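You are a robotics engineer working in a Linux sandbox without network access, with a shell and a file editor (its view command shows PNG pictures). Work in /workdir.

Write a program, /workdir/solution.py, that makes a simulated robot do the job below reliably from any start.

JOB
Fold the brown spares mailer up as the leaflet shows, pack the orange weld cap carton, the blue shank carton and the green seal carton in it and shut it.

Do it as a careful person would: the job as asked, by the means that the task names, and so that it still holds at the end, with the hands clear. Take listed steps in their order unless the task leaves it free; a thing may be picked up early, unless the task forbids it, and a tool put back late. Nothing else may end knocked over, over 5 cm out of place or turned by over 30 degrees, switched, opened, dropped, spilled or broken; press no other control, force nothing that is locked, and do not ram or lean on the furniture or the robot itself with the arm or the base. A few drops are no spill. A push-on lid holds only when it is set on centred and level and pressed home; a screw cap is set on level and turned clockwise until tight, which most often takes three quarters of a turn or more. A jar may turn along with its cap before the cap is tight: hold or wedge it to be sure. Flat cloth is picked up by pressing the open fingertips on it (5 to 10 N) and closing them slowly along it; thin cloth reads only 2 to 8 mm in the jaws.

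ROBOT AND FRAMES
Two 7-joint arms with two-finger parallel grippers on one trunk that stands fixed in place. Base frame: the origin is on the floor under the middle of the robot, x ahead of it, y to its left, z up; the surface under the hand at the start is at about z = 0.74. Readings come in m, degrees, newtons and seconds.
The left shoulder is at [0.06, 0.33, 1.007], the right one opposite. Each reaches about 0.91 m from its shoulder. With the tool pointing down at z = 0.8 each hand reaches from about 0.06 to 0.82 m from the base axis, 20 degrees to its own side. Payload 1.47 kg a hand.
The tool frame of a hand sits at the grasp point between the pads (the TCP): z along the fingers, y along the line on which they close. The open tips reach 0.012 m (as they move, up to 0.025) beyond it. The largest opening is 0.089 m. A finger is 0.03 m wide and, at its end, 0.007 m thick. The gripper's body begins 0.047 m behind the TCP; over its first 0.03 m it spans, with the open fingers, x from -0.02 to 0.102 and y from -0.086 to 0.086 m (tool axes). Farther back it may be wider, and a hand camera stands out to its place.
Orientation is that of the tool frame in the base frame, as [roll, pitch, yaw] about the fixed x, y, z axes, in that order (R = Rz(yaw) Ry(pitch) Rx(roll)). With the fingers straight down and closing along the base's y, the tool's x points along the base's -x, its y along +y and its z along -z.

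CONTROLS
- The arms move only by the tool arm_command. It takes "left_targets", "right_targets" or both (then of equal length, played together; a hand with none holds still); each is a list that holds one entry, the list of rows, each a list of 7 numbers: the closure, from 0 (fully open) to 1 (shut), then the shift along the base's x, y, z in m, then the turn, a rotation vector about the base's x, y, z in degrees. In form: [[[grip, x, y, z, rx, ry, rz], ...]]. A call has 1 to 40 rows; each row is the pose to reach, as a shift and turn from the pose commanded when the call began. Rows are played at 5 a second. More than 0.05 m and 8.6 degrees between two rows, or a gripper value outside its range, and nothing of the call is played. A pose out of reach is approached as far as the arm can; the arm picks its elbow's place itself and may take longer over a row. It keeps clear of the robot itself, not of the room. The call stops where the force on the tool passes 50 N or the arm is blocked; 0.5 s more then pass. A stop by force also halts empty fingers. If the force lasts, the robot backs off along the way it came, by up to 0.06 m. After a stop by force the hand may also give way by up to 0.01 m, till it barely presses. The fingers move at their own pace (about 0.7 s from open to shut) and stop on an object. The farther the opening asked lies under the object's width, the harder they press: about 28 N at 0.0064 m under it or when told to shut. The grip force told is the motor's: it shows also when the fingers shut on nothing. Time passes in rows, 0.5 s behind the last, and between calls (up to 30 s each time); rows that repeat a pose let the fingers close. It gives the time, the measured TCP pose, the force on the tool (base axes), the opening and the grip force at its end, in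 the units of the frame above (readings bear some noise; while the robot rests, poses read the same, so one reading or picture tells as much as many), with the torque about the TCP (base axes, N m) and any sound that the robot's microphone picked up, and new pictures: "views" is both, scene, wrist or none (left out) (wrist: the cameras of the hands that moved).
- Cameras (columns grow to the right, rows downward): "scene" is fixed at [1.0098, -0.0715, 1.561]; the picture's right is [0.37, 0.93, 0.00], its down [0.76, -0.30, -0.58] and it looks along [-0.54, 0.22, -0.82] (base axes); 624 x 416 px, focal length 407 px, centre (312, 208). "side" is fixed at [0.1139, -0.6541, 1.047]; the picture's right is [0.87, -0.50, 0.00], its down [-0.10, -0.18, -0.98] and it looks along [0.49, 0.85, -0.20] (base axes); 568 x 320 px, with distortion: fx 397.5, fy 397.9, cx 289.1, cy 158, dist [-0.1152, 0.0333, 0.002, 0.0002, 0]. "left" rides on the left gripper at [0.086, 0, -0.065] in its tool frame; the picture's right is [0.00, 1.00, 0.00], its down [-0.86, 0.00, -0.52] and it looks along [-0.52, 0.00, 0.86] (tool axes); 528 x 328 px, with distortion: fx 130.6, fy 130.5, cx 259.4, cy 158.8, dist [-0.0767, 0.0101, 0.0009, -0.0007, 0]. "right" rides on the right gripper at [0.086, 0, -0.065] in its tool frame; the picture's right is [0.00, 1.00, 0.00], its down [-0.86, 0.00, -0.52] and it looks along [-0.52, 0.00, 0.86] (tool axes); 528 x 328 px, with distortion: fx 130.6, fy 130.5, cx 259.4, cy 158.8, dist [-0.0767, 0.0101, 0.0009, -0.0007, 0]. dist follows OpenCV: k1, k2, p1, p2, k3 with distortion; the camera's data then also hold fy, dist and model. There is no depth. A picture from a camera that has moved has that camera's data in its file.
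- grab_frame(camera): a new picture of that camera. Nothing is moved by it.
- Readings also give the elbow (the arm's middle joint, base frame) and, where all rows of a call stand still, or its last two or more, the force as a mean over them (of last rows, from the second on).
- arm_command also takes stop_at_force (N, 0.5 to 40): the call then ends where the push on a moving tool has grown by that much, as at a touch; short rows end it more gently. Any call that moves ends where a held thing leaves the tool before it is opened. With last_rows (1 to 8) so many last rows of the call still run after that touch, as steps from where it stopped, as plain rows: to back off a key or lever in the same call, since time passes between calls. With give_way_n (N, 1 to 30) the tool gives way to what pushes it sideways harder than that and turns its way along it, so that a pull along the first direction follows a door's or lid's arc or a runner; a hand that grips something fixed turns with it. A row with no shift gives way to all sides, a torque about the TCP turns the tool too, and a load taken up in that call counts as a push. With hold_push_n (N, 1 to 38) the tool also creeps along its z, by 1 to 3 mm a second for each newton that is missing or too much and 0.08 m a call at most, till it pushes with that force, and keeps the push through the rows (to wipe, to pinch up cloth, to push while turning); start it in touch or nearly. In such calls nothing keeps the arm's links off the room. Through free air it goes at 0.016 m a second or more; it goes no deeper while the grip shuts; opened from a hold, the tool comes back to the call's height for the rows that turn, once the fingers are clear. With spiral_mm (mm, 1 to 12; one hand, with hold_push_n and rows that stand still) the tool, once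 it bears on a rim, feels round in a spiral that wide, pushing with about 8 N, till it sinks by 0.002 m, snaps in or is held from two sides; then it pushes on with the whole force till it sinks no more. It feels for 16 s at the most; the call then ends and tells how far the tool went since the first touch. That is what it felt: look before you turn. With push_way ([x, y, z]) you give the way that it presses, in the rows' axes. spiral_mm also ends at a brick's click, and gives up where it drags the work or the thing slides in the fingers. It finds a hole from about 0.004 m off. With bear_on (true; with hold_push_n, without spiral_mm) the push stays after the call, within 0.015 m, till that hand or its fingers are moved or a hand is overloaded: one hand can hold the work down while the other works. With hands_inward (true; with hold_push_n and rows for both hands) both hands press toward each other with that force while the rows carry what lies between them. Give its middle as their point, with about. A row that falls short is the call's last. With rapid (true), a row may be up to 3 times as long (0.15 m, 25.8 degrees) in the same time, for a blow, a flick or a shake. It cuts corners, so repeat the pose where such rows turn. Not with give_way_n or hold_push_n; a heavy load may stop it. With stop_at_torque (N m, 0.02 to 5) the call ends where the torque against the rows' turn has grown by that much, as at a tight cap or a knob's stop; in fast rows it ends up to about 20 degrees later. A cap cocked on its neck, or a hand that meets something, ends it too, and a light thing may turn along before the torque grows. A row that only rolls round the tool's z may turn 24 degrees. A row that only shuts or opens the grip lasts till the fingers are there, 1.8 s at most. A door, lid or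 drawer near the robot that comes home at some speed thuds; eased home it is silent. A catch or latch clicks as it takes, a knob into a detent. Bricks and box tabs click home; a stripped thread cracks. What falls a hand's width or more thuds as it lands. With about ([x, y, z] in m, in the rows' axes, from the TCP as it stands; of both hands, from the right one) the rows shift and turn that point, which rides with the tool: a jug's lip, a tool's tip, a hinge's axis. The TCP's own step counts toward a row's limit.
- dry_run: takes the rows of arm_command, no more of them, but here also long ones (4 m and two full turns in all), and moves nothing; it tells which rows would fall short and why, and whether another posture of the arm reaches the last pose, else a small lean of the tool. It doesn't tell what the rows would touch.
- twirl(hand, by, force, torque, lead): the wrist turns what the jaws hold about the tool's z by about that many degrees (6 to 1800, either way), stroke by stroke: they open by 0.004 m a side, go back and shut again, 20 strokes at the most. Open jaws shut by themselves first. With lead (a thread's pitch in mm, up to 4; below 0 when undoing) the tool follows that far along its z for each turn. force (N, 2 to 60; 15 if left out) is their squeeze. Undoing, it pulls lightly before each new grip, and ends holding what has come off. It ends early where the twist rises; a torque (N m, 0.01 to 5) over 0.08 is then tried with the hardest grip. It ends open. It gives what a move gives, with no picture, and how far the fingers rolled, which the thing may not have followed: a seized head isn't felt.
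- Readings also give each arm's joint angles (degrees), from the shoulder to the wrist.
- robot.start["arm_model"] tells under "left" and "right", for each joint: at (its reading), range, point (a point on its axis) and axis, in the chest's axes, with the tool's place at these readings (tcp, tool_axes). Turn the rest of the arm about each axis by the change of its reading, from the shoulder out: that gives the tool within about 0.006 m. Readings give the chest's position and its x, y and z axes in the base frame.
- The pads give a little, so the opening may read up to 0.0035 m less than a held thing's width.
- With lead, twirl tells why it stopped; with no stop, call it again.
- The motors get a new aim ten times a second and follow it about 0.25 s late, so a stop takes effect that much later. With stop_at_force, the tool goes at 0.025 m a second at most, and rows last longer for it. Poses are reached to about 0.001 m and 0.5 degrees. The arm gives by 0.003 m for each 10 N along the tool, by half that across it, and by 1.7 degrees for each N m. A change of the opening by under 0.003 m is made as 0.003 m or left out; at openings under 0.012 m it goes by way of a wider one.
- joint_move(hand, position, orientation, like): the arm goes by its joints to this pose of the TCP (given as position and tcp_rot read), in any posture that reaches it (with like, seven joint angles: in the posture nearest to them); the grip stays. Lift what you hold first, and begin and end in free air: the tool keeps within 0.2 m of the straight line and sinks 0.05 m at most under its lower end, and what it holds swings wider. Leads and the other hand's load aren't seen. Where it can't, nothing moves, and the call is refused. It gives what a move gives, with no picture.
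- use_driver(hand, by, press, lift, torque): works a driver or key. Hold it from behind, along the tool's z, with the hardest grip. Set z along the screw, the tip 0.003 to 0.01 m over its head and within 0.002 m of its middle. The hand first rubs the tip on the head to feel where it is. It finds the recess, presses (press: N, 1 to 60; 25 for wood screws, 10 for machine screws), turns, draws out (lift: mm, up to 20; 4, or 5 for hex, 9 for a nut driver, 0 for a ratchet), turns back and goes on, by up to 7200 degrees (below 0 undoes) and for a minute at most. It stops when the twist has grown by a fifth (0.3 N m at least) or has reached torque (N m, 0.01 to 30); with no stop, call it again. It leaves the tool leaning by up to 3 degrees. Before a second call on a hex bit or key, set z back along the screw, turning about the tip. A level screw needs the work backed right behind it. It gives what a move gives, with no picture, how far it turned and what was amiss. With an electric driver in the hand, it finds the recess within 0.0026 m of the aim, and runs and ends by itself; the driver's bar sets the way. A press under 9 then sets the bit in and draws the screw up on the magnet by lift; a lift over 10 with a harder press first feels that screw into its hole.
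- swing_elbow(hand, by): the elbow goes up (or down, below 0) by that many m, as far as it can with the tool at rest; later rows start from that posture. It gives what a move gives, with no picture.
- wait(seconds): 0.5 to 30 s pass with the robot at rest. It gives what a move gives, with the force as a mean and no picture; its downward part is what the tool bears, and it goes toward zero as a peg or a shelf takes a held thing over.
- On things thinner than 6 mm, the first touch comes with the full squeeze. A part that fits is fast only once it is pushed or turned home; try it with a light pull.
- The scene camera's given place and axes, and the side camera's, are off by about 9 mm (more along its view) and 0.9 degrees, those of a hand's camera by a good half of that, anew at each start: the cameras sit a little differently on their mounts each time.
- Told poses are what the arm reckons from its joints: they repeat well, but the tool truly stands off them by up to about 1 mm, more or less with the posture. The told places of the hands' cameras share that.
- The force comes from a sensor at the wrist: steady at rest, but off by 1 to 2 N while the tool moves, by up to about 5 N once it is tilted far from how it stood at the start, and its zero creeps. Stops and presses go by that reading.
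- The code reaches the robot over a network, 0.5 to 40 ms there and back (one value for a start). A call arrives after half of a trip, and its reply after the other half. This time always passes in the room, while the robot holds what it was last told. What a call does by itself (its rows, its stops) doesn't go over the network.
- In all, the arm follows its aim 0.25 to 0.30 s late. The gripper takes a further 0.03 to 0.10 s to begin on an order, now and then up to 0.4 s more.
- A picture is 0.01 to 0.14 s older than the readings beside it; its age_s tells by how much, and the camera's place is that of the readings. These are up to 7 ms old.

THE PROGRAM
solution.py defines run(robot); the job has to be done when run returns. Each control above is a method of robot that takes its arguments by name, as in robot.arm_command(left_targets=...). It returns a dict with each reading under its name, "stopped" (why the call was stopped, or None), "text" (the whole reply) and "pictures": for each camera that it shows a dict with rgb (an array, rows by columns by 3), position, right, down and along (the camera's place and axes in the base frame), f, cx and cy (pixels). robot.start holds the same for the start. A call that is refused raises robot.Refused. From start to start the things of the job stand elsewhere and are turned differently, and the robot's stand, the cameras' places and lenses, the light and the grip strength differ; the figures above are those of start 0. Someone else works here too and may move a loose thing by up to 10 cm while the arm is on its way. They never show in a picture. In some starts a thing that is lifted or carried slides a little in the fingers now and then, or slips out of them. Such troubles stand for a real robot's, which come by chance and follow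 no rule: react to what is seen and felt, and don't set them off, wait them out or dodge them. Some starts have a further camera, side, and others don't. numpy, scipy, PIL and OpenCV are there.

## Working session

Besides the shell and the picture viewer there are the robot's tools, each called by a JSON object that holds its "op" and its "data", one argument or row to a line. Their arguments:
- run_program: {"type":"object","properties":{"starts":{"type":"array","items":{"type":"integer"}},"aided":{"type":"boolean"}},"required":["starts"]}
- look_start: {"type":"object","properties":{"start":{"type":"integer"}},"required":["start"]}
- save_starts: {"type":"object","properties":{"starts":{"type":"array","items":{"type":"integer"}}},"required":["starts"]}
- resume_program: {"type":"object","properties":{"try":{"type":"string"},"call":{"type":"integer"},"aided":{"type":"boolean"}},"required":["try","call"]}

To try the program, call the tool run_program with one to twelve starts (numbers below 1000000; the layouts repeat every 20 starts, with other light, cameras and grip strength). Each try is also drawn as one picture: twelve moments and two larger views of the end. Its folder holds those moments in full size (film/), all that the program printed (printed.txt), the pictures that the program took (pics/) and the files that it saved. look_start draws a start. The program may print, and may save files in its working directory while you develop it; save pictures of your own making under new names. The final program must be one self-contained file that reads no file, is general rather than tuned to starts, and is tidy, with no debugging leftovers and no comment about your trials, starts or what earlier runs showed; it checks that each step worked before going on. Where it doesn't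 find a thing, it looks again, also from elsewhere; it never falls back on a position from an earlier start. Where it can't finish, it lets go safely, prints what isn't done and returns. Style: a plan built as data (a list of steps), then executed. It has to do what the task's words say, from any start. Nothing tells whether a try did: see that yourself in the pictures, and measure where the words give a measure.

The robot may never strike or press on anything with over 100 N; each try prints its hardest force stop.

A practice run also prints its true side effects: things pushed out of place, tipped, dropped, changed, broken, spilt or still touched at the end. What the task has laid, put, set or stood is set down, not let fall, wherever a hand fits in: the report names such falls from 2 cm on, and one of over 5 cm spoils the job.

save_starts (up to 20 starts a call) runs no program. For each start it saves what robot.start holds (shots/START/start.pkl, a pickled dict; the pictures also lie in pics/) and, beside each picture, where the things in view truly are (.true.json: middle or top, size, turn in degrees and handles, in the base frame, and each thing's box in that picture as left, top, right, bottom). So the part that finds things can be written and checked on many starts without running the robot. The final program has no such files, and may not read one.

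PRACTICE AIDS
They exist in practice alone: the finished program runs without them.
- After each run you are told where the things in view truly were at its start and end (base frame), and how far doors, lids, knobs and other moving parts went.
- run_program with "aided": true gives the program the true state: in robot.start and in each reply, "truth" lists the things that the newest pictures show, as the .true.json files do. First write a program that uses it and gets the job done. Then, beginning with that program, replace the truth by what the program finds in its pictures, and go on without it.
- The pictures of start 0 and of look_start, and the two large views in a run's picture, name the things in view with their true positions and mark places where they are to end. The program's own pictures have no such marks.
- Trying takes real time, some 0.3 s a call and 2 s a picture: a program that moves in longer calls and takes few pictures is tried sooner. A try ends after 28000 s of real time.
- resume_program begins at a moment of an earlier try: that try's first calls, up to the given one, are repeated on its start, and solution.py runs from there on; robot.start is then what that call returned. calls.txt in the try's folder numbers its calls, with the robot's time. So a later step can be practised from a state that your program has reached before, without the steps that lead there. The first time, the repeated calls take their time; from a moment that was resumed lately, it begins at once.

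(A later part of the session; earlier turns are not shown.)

{"op": "run_program", "data": {
  "starts": [46,49,51,53,56,57]
}}

```text
start 46: the program ran to its end; ended at 825 s after 376 calls; force stops 0; side effects: none; picture: runs/104_start46/film.png
truly, at the start (base frame, m): brown spares mailer middle [0.48, 0.012, 0.741], turned 37.0 degrees; orange weld cap carton middle [0.41, 0.283, 0.753], turned 25.0 degrees; brown spares mailer inside top [0.477, 0.015, 0.743], turned 37.0 degrees; blue shank carton middle [0.545, -0.329, 0.753], turned -44.0 degrees; green seal carton middle [0.606, 0.264, 0.75], turned -19.0 degrees; brown spares mailer right lid wing middle [0.466, 0.199, 0.741], turned to 0.0 degrees (shut 90.0, open 0.0); brown spares mailer left front ear middle [0.435, -0.119, 0.741], turned to -0.0 degrees (shut 90.0, open 0.0); brown spares mailer left outer wall middle [0.384, -0.059, 0.741], turned to -0.0 degrees (shut 90.0, open 0.0); brown spares mailer left wall top middle [0.361, -0.076, 0.741], turned to 0.0 degrees (shut 90.0, open 0.0); brown spares mailer front wall middle [0.527, -0.052, 0.741], turned to 0.0 degrees (shut 90.0, open 0.0); brown spares mailer left inner wall middle [0.338, -0.093, 0.741], turned to 0.0 degrees (shut 90.0, open 0.0); brown spares mailer tuck flap middle [0.342, 0.198, 0.741], turned to -0.0 degrees (shut 90.0, open 0.0); brown spares mailer right back ear middle [0.524, 0.142, 0.741], turned to 0.0 degrees (shut 90.0, open 0.0); brown spares mailer lid middle [0.386, 0.138, 0.741], turned to -0.0 degrees (shut 90.0, open 0.0); brown spares mailer left back ear middle [0.342, 0.007, 0.741], turned to 0.0 degrees (shut 90.0, open 0.0); brown spares mailer back wall middle [0.432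, 0.076, 0.741], turned to -0.0 degrees (shut 90.0, open 0.0)
truly, at the end (base frame, m): brown spares mailer middle [0.437, 0.025, 0.741], turned -91.0 degrees; orange weld cap carton middle [0.464, 0.061, 0.756], turned 89.0 degrees; brown spares mailer inside top [0.441, 0.025, 0.743], turned -91.0 degrees; blue shank carton middle [0.422, 0.008, 0.756], turned -91.0 degrees; green seal carton middle [0.463, -0.011, 0.753], turned 89.0 degrees; brown spares mailer left wall top middle [0.439, 0.115, 0.793], turned to 85.6 degrees (shut 90.0, open 0.0); brown spares mailer right wall top middle [0.436, -0.065, 0.792], turned to 92.6 degrees (shut 90.0, open 0.0); brown spares mailer left outer wall middle [0.439, 0.119, 0.767], turned to 89.5 degrees (shut 90.0, open 0.0); brown spares mailer right outer wall middle [0.436, -0.068, 0.767], turned to 89.4 degrees (shut 90.0, open 0.0); brown spares mailer left lid wing middle [0.438, 0.108, 0.772], turned to 88.8 degrees (shut 90.0, open 0.0); brown spares mailer left inner wall middle [0.438, 0.112, 0.768], turned to 93.5 degrees (shut 90.0, open 0.0); brown spares mailer right lid wing middle [0.436, -0.057, 0.772], turned to 88.7 degrees (shut 90.0, open 0.0); brown spares mailer right inner wall middle [0.436, -0.061, 0.767], turned to 86.6 degrees (shut 90.0, open 0.0); brown spares mailer left front ear middle [0.408, 0.116, 0.766], turned to 89.5 degrees (shut 90.0, open 0.0); brown spares mailer left back ear middle [0.468, 0.115, 0.765], turned to 89.5 degrees (shut 90.0, open 0.0); brown spares mailer right back ear middle [0.466, -0.065, 0.765], turned to 89.5 degrees (shut 90.0, open 0.0)
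truly, parts that move: brown spares mailer right lid wing turns from 90 (shut) to 0 (open) degrees: 0 at the start, 0 to 148.5 on the way, 88.7 at the end; brown spares mailer left front ear turns from 90 (shut) to 0 (open) degrees: -0 at the start, -44.8 to 145.2 on the way, 89.5 at the end; brown spares mailer left outer wall turns from 90 (shut) to 0 (open) degrees: -0 at the start, -0 to 90.6 on the way, 89.5 at the end; brown spares mailer left wall top turns from 90 (shut) to 0 (open) degrees: 0 at the start, -0.1 to 87.4 on the way, 85.6 at the end; brown spares mailer front wall turns from 90 (shut) to 0 (open) degrees: 0 at the start, 0 to 150.9 on the way, 89 at the end; brown spares mailer left inner wall turns from 90 (shut) to 0 (open) degrees: 0 at the start, 0 to 110.5 on the way, 93.5 at the end; brown spares mailer tuck flap turns from 90 (shut) to 0 (open) degrees: -0 at the start, -0 to 136.1 on the way, 88.5 at the end; brown spares mailer right back ear turns from 90 (shut) to 0 (open) degrees: 0 at the start, -22.8 to 140.7 on the way, 89.5 at the end
The mailer is folded, packed and shut.

start 49: the program ran to its end; ended at 871 s after 405 calls; force stops 0; side effects: none; picture: runs/104_start49/film.png
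truly, at the start (base frame, m): brown spares mailer middle [0.557, 0.003, 0.741], turned -15.0 degrees; orange weld cap carton middle [0.562, 0.38, 0.753], turned -81.0 degrees; brown spares mailer inside top [0.558, 0.007, 0.743], turned -15.0 degrees; blue shank carton middle [0.595, -0.164, 0.753], turned -13.0 degrees; green seal carton middle [0.675, 0.33, 0.75], turned 110.0 degrees; brown spares mailer left front ear middle [0.427, -0.043, 0.741], turned to -0.0 degrees (shut 90.0, open 0.0); brown spares mailer front wall middle [0.536, -0.073, 0.741], turned to 0.0 degrees (shut 90.0, open 0.0); brown spares mailer left outer wall middle [0.442, 0.034, 0.741], turned to -0.0 degrees (shut 90.0, open 0.0); brown spares mailer left wall top middle [0.414, 0.042, 0.741], turned to 0.0 degrees (shut 90.0, open 0.0); brown spares mailer left inner wall middle [0.387, 0.049, 0.741], turned to 0.0 degrees (shut 90.0, open 0.0); brown spares mailer left lid wing middle [0.501, 0.183, 0.741], turned to 0.0 degrees (shut 90.0, open 0.0); brown spares mailer right front ear middle [0.646, -0.102, 0.741], turned to -0.0 degrees (shut 90.0, open 0.0); brown spares mailer left back ear middle [0.468, 0.108, 0.741], turned to 0.0 degrees (shut 90.0, open 0.0); brown spares mailer back wall middle [0.577, 0.08, 0.741], turned to -0.0 degrees (shut 90.0, open 0.0); brown spares mailer right outer wall middle [0.672, -0.028, 0.741], turned to -0.0 degrees (shut 90.0, open 0.0); brown spares mailer tuck flap middle [0.617, 0.227, 0.741], turned to -0.0 degrees (shut 90.0, open 0.0)
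truly, at the end (base frame, m): brown spares mailer middle [0.439, 0.02, 0.741], turned -89.0 degrees; orange weld cap carton middle [0.465, 0.057, 0.756], turned 91.0 degrees; brown spares mailer inside top [0.443, 0.021, 0.743], turned -89.0 degrees; blue shank carton middle [0.422, 0.004, 0.756], turned -88.0 degrees; green seal carton middle [0.465, -0.014, 0.753], turned 92.0 degrees; brown spares mailer left wall top middle [0.437, 0.111, 0.793], turned to 86.3 degrees (shut 90.0, open 0.0); brown spares mailer right wall top middle [0.441, -0.07, 0.792], turned to 93.9 degrees (shut 90.0, open 0.0); brown spares mailer left outer wall middle [0.437, 0.114, 0.767], turned to 89.5 degrees (shut 90.0, open 0.0); brown spares mailer right outer wall middle [0.441, -0.073, 0.767], turned to 89.5 degrees (shut 90.0, open 0.0); brown spares mailer left lid wing middle [0.437, 0.103, 0.772], turned to 88.8 degrees (shut 90.0, open 0.0); brown spares mailer left inner wall middle [0.437, 0.107, 0.768], turned to 92.9 degrees (shut 90.0, open 0.0); brown spares mailer right lid wing middle [0.441, -0.062, 0.772], turned to 87.5 degrees (shut 90.0, open 0.0); brown spares mailer right inner wall middle [0.441, -0.066, 0.767], turned to 86.5 degrees (shut 90.0, open 0.0); brown spares mailer left back ear middle [0.467, 0.111, 0.765], turned to 89.5 degrees (shut 90.0, open 0.0); brown spares mailer right front ear middle [0.41, -0.07, 0.766], turned to 89.5 degrees (shut 90.0, open 0.0); brown spares mailer left front ear middle [0.406, 0.11, 0.766], turned to 89.5 degrees (shut 90.0, open 0.0)
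truly, parts that move: brown spares mailer left front ear turns from 90 (shut) to 0 (open) degrees: -0 at the start, -31.3 to 145.4 on the way, 89.5 at the end; brown spares mailer front wall turns from 90 (shut) to 0 (open) degrees: 0 at the start, 0 to 147.6 on the way, 89.1 at the end; brown spares mailer left outer wall turns from 90 (shut) to 0 (open) degrees: -0 at the start, -0 to 90.6 on the way, 89.5 at the end; brown spares mailer left wall top turns from 90 (shut) to 0 (open) degrees: 0 at the start, -0.1 to 88 on the way, 86.3 at the end; brown spares mailer left inner wall turns from 90 (shut) to 0 (open) degrees: 0 at the start, 0 to 111 on the way, 92.9 at the end; brown spares mailer left lid wing turns from 90 (shut) to 0 (open) degrees: 0 at the start, 0 to 150.7 on the way, 88.8 at the end; brown spares mailer right front ear turns from 90 (shut) to 0 (open) degrees: -0 at the start, -31.3 to 143.4 on the way, 89.5 at the end; brown spares mailer left back ear turns from 90 (shut) to 0 (open) degrees: 0 at the start, -27 to 142 on the way, 89.5 at the end
Trouble: the green carton slipped out of the hand
Trouble: the green carton slipped out of the hand
The mailer is folded, packed and shut.

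start 51: the program ran to its end; ended at 819 s after 375 calls; force stops 0; side effects: none; picture: runs/104_start51/film.png
truly, at the start (base frame, m): brown spares mailer middle [0.445, 0.05, 0.741], turned -99.0 degrees; orange weld cap carton middle [0.409, 0.374, 0.753], turned 71.0 degrees; brown spares mailer inside top [0.449, 0.05, 0.743], turned -99.0 degrees; blue shank carton middle [0.387, -0.355, 0.753], turned 2.0 degrees; green seal carton middle [0.615, 0.353, 0.75], turned -17.0 degrees; brown spares mailer left inner wall middle [0.473, 0.224, 0.741], turned to 0.0 degrees (shut 90.0, open 0.0); brown spares mailer left wall top middle [0.468, 0.196, 0.741], turned to 0.0 degrees (shut 90.0, open 0.0); brown spares mailer right wall top middle [0.422, -0.096, 0.741], turned to 0.0 degrees (shut 90.0, open 0.0); brown spares mailer right outer wall middle [0.427, -0.067, 0.741], turned to -0.0 degrees (shut 90.0, open 0.0); brown spares mailer right inner wall middle [0.418, -0.124, 0.741], turned to 0.0 degrees (shut 90.0, open 0.0); brown spares mailer right back ear middle [0.505, -0.074, 0.741], turned to 0.0 degrees (shut 90.0, open 0.0); brown spares mailer left outer wall middle [0.464, 0.168, 0.741], turned to -0.0 degrees (shut 90.0, open 0.0); brown spares mailer left back ear middle [0.54, 0.15, 0.741], turned to 0.0 degrees (shut 90.0, open 0.0); brown spares mailer right front ear middle [0.35, -0.05, 0.741], turned to -0.0 degrees (shut 90.0, open 0.0); brown spares mailer right lid wing middle [0.586, -0.074, 0.741], turned to 0.0 degrees (shut 90.0, open 0.0); brown spares mailer back wall middle [0.524, 0.038, 0.741], turned to -0.0 degrees (shut 90.0, open 0.0)
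truly, at the end (base frame, m): brown spares mailer middle [0.407, 0.023, 0.741], turned -90.0 degrees; orange weld cap carton middle [0.434, 0.058, 0.756], turned -90.0 degrees; brown spares mailer inside top [0.411, 0.023, 0.743], turned -90.0 degrees; blue shank carton middle [0.392, 0.008, 0.756], turned -90.0 degrees; green seal carton middle [0.433, -0.013, 0.753], turned -90.0 degrees; brown spares mailer left wall top middle [0.407, 0.113, 0.792], turned to 90.8 degrees (shut 90.0, open 0.0); brown spares mailer right wall top middle [0.407, -0.067, 0.792], turned to 92.5 degrees (shut 90.0, open 0.0); brown spares mailer left outer wall middle [0.407, 0.116, 0.767], turned to 89.4 degrees (shut 90.0, open 0.0); brown spares mailer right outer wall middle [0.407, -0.071, 0.767], turned to 89.4 degrees (shut 90.0, open 0.0); brown spares mailer left lid wing middle [0.407, 0.105, 0.772], turned to 88.7 degrees (shut 90.0, open 0.0); brown spares mailer right lid wing middle [0.407, -0.06, 0.772], turned to 88.7 degrees (shut 90.0, open 0.0); brown spares mailer left inner wall middle [0.407, 0.109, 0.767], turned to 88.4 degrees (shut 90.0, open 0.0); brown spares mailer right inner wall middle [0.407, -0.064, 0.767], turned to 86.7 degrees (shut 90.0, open 0.0); brown spares mailer left front ear middle [0.376, 0.113, 0.766], turned to 89.4 degrees (shut 90.0, open 0.0); brown spares mailer right front ear middle [0.376, -0.067, 0.766], turned to 89.4 degrees (shut 90.0, open 0.0); brown spares mailer left back ear middle [0.437, 0.113, 0.765], turned to 89.5 degrees (shut 90.0, open 0.0)
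truly, parts that move: brown spares mailer left inner wall turns from 90 (shut) to 0 (open) degrees: 0 at the start, 0 to 109.8 on the way, 88.4 at the end; brown spares mailer left wall top turns from 90 (shut) to 0 (open) degrees: 0 at the start, -0.2 to 93.1 on the way, 90.8 at the end; brown spares mailer right wall top turns from 90 (shut) to 0 (open) degrees: 0 at the start, -0.1 to 99.2 on the way, 92.5 at the end; brown spares mailer right outer wall turns from 90 (shut) to 0 (open) degrees: -0 at the start, -0 to 90.6 on the way, 89.4 at the end; brown spares mailer right inner wall turns from 90 (shut) to 0 (open) degrees: 0 at the start, 0 to 110.1 on the way, 86.7 at the end; brown spares mailer right back ear turns from 90 (shut) to 0 (open) degrees: 0 at the start, -26.1 to 141.8 on the way, 89.5 at the end; brown spares mailer left outer wall turns from 90 (shut) to 0 (open) degrees: -0 at the start, -0 to 90.6 on the way, 89.4 at the end; brown spares mailer left back ear turns from 90 (shut) to 0 (open) degrees: 0 at the start, -26.1 to 140.7 on the way, 89.5 at the end
Trouble: the green carton slipped out of the hand
The mailer is folded, packed and shut.

start 53: the program ran to its end; ended at 875 s after 410 calls; force stops 0; side effects: none; picture: runs/104_start53/film.png
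truly, at the start (base frame, m): brown spares mailer middle [0.489, 0.122, 0.741], turned 69.0 degrees; orange weld cap carton middle [0.359, 0.365, 0.753], turned 163.0 degrees; brown spares mailer inside top [0.485, 0.124, 0.743], turned 69.0 degrees; blue shank carton middle [0.365, -0.079, 0.753], turned -40.0 degrees; green seal carton middle [0.417, 0.435, 0.75], turned 3.0 degrees; brown spares mailer left wall top middle [0.436, -0.016, 0.741], turned to 0.0 degrees (shut 90.0, open 0.0); brown spares mailer left inner wall middle [0.426, -0.042, 0.741], turned to 0.0 degrees (shut 90.0, open 0.0); brown spares mailer left outer wall middle [0.446, 0.011, 0.741], turned to -0.0 degrees (shut 90.0, open 0.0); brown spares mailer left front ear middle [0.521, -0.012, 0.741], turned to -0.0 degrees (shut 90.0, open 0.0); brown spares mailer left back ear middle [0.375, 0.044, 0.741], turned to 0.0 degrees (shut 90.0, open 0.0); brown spares mailer right lid wing middle [0.376, 0.272, 0.741], turned to 0.0 degrees (shut 90.0, open 0.0); brown spares mailer right back ear middle [0.456, 0.256, 0.741], turned to 0.0 degrees (shut 90.0, open 0.0); brown spares mailer right inner wall middle [0.551, 0.287, 0.741], turned to 0.0 degrees (shut 90.0, open 0.0); brown spares mailer right wall top middle [0.541, 0.26, 0.741], turned to 0.0 degrees (shut 90.0, open 0.0); brown spares mailer front wall middle [0.563, 0.094, 0.741], turned to 0.0 degrees (shut 90.0, open 0.0); brown spares mailer right outer wall middle [0.531, 0.233, 0.741], turned to -0.0 degrees (shut 90.0, open 0.0)
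truly, at the end (base frame, m): brown spares mailer middle [0.4, 0.024, 0.741], turned -93.0 degrees; orange weld cap carton middle [0.434, 0.059, 0.756], turned -95.0 degrees; brown spares mailer inside top [0.404, 0.023, 0.743], turned -93.0 degrees; blue shank carton middle [0.385, 0.008, 0.756], turned -93.0 degrees; green seal carton middle [0.422, -0.012, 0.753], turned -93.0 degrees; brown spares mailer right wall top middle [0.395, -0.066, 0.792], turned to 92.9 degrees (shut 90.0, open 0.0); brown spares mailer left wall top middle [0.405, 0.114, 0.792], turned to 91.6 degrees (shut 90.0, open 0.0); brown spares mailer right outer wall middle [0.395, -0.07, 0.767], turned to 89.5 degrees (shut 90.0, open 0.0); brown spares mailer left outer wall middle [0.405, 0.117, 0.767], turned to 89.4 degrees (shut 90.0, open 0.0); brown spares mailer right lid wing middle [0.396, -0.059, 0.772], turned to 88.7 degrees (shut 90.0, open 0.0); brown spares mailer left lid wing middle [0.404, 0.106, 0.772], turned to 88.7 degrees (shut 90.0, open 0.0); brown spares mailer left inner wall middle [0.404, 0.11, 0.767], turned to 87.6 degrees (shut 90.0, open 0.0); brown spares mailer left front ear middle [0.374, 0.115, 0.766], turned to 89.4 degrees (shut 90.0, open 0.0); brown spares mailer right inner wall middle [0.395, -0.063, 0.767], turned to 86.3 degrees (shut 90.0, open 0.0); brown spares mailer right back ear middle [0.425, -0.068, 0.765], turned to 89.5 degrees (shut 90.0, open 0.0); brown spares mailer right front ear middle [0.364, -0.065, 0.766], turned to 89.5 degrees (shut 90.0, open 0.0)
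truly, parts that move: brown spares mailer left wall top turns from 90 (shut) to 0 (open) degrees: 0 at the start, -0.2 to 98.9 on the way, 91.6 at the end; brown spares mailer left inner wall turns from 90 (shut) to 0 (open) degrees: 0 at the start, 0 to 110.2 on the way, 87.6 at the end; brown spares mailer left outer wall turns from 90 (shut) to 0 (open) degrees: -0 at the start, -0 to 90.6 on the way, 89.4 at the end; brown spares mailer left front ear turns from 90 (shut) to 0 (open) degrees: -0 at the start, -54.3 to 148 on the way, 89.4 at the end; brown spares mailer left back ear turns from 90 (shut) to 0 (open) degrees: 0 at the start, -27.2 to 140.4 on the way, 89.5 at the end; brown spares mailer right lid wing turns from 90 (shut) to 0 (open) degrees: 0 at the start, 0 to 149.1 on the way, 88.7 at the end; brown spares mailer right back ear turns from 90 (shut) to 0 (open) degrees: 0 at the start, -27.2 to 140.6 on the way, 89.5 at the end; brown spares mailer right inner wall turns from 90 (shut) to 0 (open) degrees: 0 at the start, 0 to 109.3 on the way, 86.3 at the end
Trouble: the blue carton slipped out of the hand
Trouble: the green carton slipped out of the hand
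The mailer is folded, packed and shut.

start 56: the program ran to its end; ended at 805 s after 374 calls; force stops 0; side effects: none; picture: runs/104_start56/film.png
truly, at the start (base frame, m): brown spares mailer middle [0.543, -0.023, 0.741], turned -116.0 degrees; orange weld cap carton middle [0.629, 0.22, 0.753], turned -163.0 degrees; brown spares mailer inside top [0.546, -0.025, 0.743], turned -116.0 degrees; blue shank carton middle [0.548, -0.345, 0.753], turned 90.0 degrees; green seal carton middle [0.526, 0.237, 0.75], turned -72.0 degrees; brown spares mailer right wall top middle [0.478, -0.156, 0.741], turned to 0.0 degrees (shut 90.0, open 0.0); brown spares mailer right front ear middle [0.423, -0.091, 0.741], turned to -0.0 degrees (shut 90.0, open 0.0); brown spares mailer right outer wall middle [0.491, -0.13, 0.741], turned to -0.0 degrees (shut 90.0, open 0.0); brown spares mailer right inner wall middle [0.466, -0.182, 0.741], turned to 0.0 degrees (shut 90.0, open 0.0); brown spares mailer right back ear middle [0.563, -0.16, 0.741], turned to 0.0 degrees (shut 90.0, open 0.0); brown spares mailer front wall middle [0.471, 0.011, 0.741], turned to 0.0 degrees (shut 90.0, open 0.0); brown spares mailer left front ear middle [0.522, 0.113, 0.741], turned to -0.0 degrees (shut 90.0, open 0.0); brown spares mailer back wall middle [0.614, -0.058, 0.741], turned to -0.0 degrees (shut 90.0, open 0.0); brown spares mailer left inner wall middle [0.62, 0.135, 0.741], turned to 0.0 degrees (shut 90.0, open 0.0); brown spares mailer right lid wing middle [0.641, -0.183, 0.741], turned to 0.0 degrees (shut 90.0, open 0.0); brown spares mailer left wall top middle [0.607, 0.11, 0.741], turned to 0.0 degrees (shut 90.0, open 0.0)
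truly, at the end (base frame, m): brown spares mailer middle [0.485, 0.029, 0.741], turned -92.0 degrees; orange weld cap carton middle [0.511, 0.066, 0.756], turned -93.0 degrees; brown spares mailer inside top [0.489, 0.029, 0.743], turned -92.0 degrees; blue shank carton middle [0.468, 0.015, 0.756], turned 87.0 degrees; green seal carton middle [0.508, -0.006, 0.753], turned -92.0 degrees; brown spares mailer right wall top middle [0.482, -0.061, 0.792], turned to 92.5 degrees (shut 90.0, open 0.0); brown spares mailer left wall top middle [0.488, 0.119, 0.793], turned to 89.4 degrees (shut 90.0, open 0.0); brown spares mailer right outer wall middle [0.482, -0.064, 0.767], turned to 89.5 degrees (shut 90.0, open 0.0); brown spares mailer left outer wall middle [0.488, 0.123, 0.767], turned to 89.4 degrees (shut 90.0, open 0.0); brown spares mailer right lid wing middle [0.482, -0.053, 0.772], turned to 88.7 degrees (shut 90.0, open 0.0); brown spares mailer right inner wall middle [0.482, -0.057, 0.767], turned to 86.7 degrees (shut 90.0, open 0.0); brown spares mailer left lid wing middle [0.487, 0.112, 0.772], turned to 88.7 degrees (shut 90.0, open 0.0); brown spares mailer left inner wall middle [0.487, 0.116, 0.768], turned to 89.8 degrees (shut 90.0, open 0.0); brown spares mailer right back ear middle [0.512, -0.062, 0.765], turned to 89.5 degrees (shut 90.0, open 0.0); brown spares mailer left front ear middle [0.457, 0.12, 0.766], turned to 89.4 degrees (shut 90.0, open 0.0); brown spares mailer right front ear middle [0.451, -0.06, 0.766], turned to 89.4 degrees (shut 90.0, open 0.0)
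truly, parts that move: brown spares mailer right wall top turns from 90 (shut) to 0 (open) degrees: 0 at the start, -0.1 to 99 on the way, 92.5 at the end; brown spares mailer right front ear turns from 90 (shut) to 0 (open) degrees: -0 at the start, -38.8 to 146.8 on the way, 89.4 at the end; brown spares mailer right outer wall turns from 90 (shut) to 0 (open) degrees: -0 at the start, -0 to 90.6 on the way, 89.5 at the end; brown spares mailer right inner wall turns from 90 (shut) to 0 (open) degrees: 0 at the start, 0 to 109.2 on the way, 86.7 at the end; brown spares mailer right back ear turns from 90 (shut) to 0 (open) degrees: 0 at the start, -24.4 to 141.1 on the way, 89.5 at the end; brown spares mailer front wall turns from 90 (shut) to 0 (open) degrees: 0 at the start, 0 to 149.4 on the way, 89 at the end; brown spares mailer left front ear turns from 90 (shut) to 0 (open) degrees: -0 at the start, -38.8 to 146.1 on the way, 89.4 at the end; brown spares mailer back wall turns from 90 (shut) to 0 (open) degrees: -0 at the start, -0 to 146.9 on the way, 91.4 at the end
Trouble: the orange carton slipped out of the hand
The mailer is folded, packed and shut.

start 57: the program ran to its end; ended at 808 s after 357 calls; force stops 0; side effects: none; picture: runs/104_start57/film.png
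truly, at the start (base frame, m): brown spares mailer middle [0.609, -0.048, 0.741], turned 46.0 degrees; orange weld cap carton middle [0.511, 0.26, 0.753], turned -2.0 degrees; brown spares mailer inside top [0.606, -0.045, 0.743], turned 46.0 degrees; blue shank carton middle [0.578, -0.3, 0.753], turned 31.0 degrees; green seal carton middle [0.478, 0.356, 0.75], turned -13.0 degrees; brown spares mailer left inner wall middle [0.487, -0.176, 0.741], turned to 0.0 degrees (shut 90.0, open 0.0); brown spares mailer left wall top middle [0.506, -0.155, 0.741], turned to 0.0 degrees (shut 90.0, open 0.0); brown spares mailer left back ear middle [0.474, -0.076, 0.741], turned to 0.0 degrees (shut 90.0, open 0.0); brown spares mailer left outer wall middle [0.526, -0.134, 0.741], turned to -0.0 degrees (shut 90.0, open 0.0); brown spares mailer left lid wing middle [0.424, -0.011, 0.741], turned to 0.0 degrees (shut 90.0, open 0.0); brown spares mailer left front ear middle [0.587, -0.184, 0.741], turned to -0.0 degrees (shut 90.0, open 0.0); brown spares mailer tuck flap middle [0.441, 0.112, 0.741], turned to -0.0 degrees (shut 90.0, open 0.0); brown spares mailer lid middle [0.495, 0.061, 0.741], turned to -0.0 degrees (shut 90.0, open 0.0); brown spares mailer back wall middle [0.551, 0.007, 0.741], turned to -0.0 degrees (shut 90.0, open 0.0); brown spares mailer right lid wing middle [0.563, 0.134, 0.741], turned to 0.0 degrees (shut 90.0, open 0.0); brown spares mailer front wall middle [0.666, -0.103, 0.741], turned to 0.0 degrees (shut 90.0, open 0.0)
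truly, at the end (base frame, m): brown spares mailer middle [0.495, 0.02, 0.741], turned -90.0 degrees; orange weld cap carton middle [0.522, 0.055, 0.756], turned 89.0 degrees; brown spares mailer inside top [0.499, 0.02, 0.743], turned -90.0 degrees; blue shank carton middle [0.482, 0.004, 0.756], turned -90.0 degrees; green seal carton middle [0.518, -0.016, 0.753], turned 89.0 degrees; brown spares mailer left wall top middle [0.496, 0.111, 0.792], turned to 91.0 degrees (shut 90.0, open 0.0); brown spares mailer right wall top middle [0.494, -0.07, 0.792], turned to 92.6 degrees (shut 90.0, open 0.0); brown spares mailer left outer wall middle [0.496, 0.114, 0.767], turned to 89.4 degrees (shut 90.0, open 0.0); brown spares mailer right outer wall middle [0.494, -0.073, 0.767], turned to 89.5 degrees (shut 90.0, open 0.0); brown spares mailer left lid wing middle [0.495, 0.103, 0.772], turned to 88.7 degrees (shut 90.0, open 0.0); brown spares mailer right lid wing middle [0.494, -0.062, 0.772], turned to 88.7 degrees (shut 90.0, open 0.0); brown spares mailer left inner wall middle [0.496, 0.107, 0.767], turned to 88.2 degrees (shut 90.0, open 0.0); brown spares mailer right inner wall middle [0.494, -0.066, 0.767], turned to 86.6 degrees (shut 90.0, open 0.0); brown spares mailer left front ear middle [0.465, 0.111, 0.766], turned to 89.4 degrees (shut 90.0, open 0.0); brown spares mailer right back ear middle [0.524, -0.07, 0.765], turned to 89.5 degrees (shut 90.0, open 0.0); brown spares mailer right front ear middle [0.464, -0.07, 0.766], turned to 89.5 degrees (shut 90.0, open 0.0)
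truly, parts that move: brown spares mailer left inner wall turns from 90 (shut) to 0 (open) degrees: 0 at the start, 0 to 110 on the way, 88.2 at the end; brown spares mailer left wall top turns from 90 (shut) to 0 (open) degrees: 0 at the start, -0.1 to 93.7 on the way, 91 at the end; brown spares mailer left back ear turns from 90 (shut) to 0 (open) degrees: 0 at the start, -24 to 142 on the way, 89.5 at the end; brown spares mailer left outer wall turns from 90 (shut) to 0 (open) degrees: -0 at the start, -0 to 90.6 on the way, 89.4 at the end; brown spares mailer left lid wing turns from 90 (shut) to 0 (open) degrees: 0 at the start, -0.4 to 150.3 on the way, 88.7 at the end; brown spares mailer left front ear turns from 90 (shut) to 0 (open) degrees: -0 at the start, -27.9 to 145.4 on the way, 89.4 at the end; brown spares mailer tuck flap turns from 90 (shut) to 0 (open) degrees: -0 at the start, -0 to 134.6 on the way, 88.5 at the end; brown spares mailer lid turns from 90 (shut) to 0 (open) degrees: -0 at the start, -2.4 to 91.1 on the way, 91 at the end
The mailer is folded, packed and shut.
```

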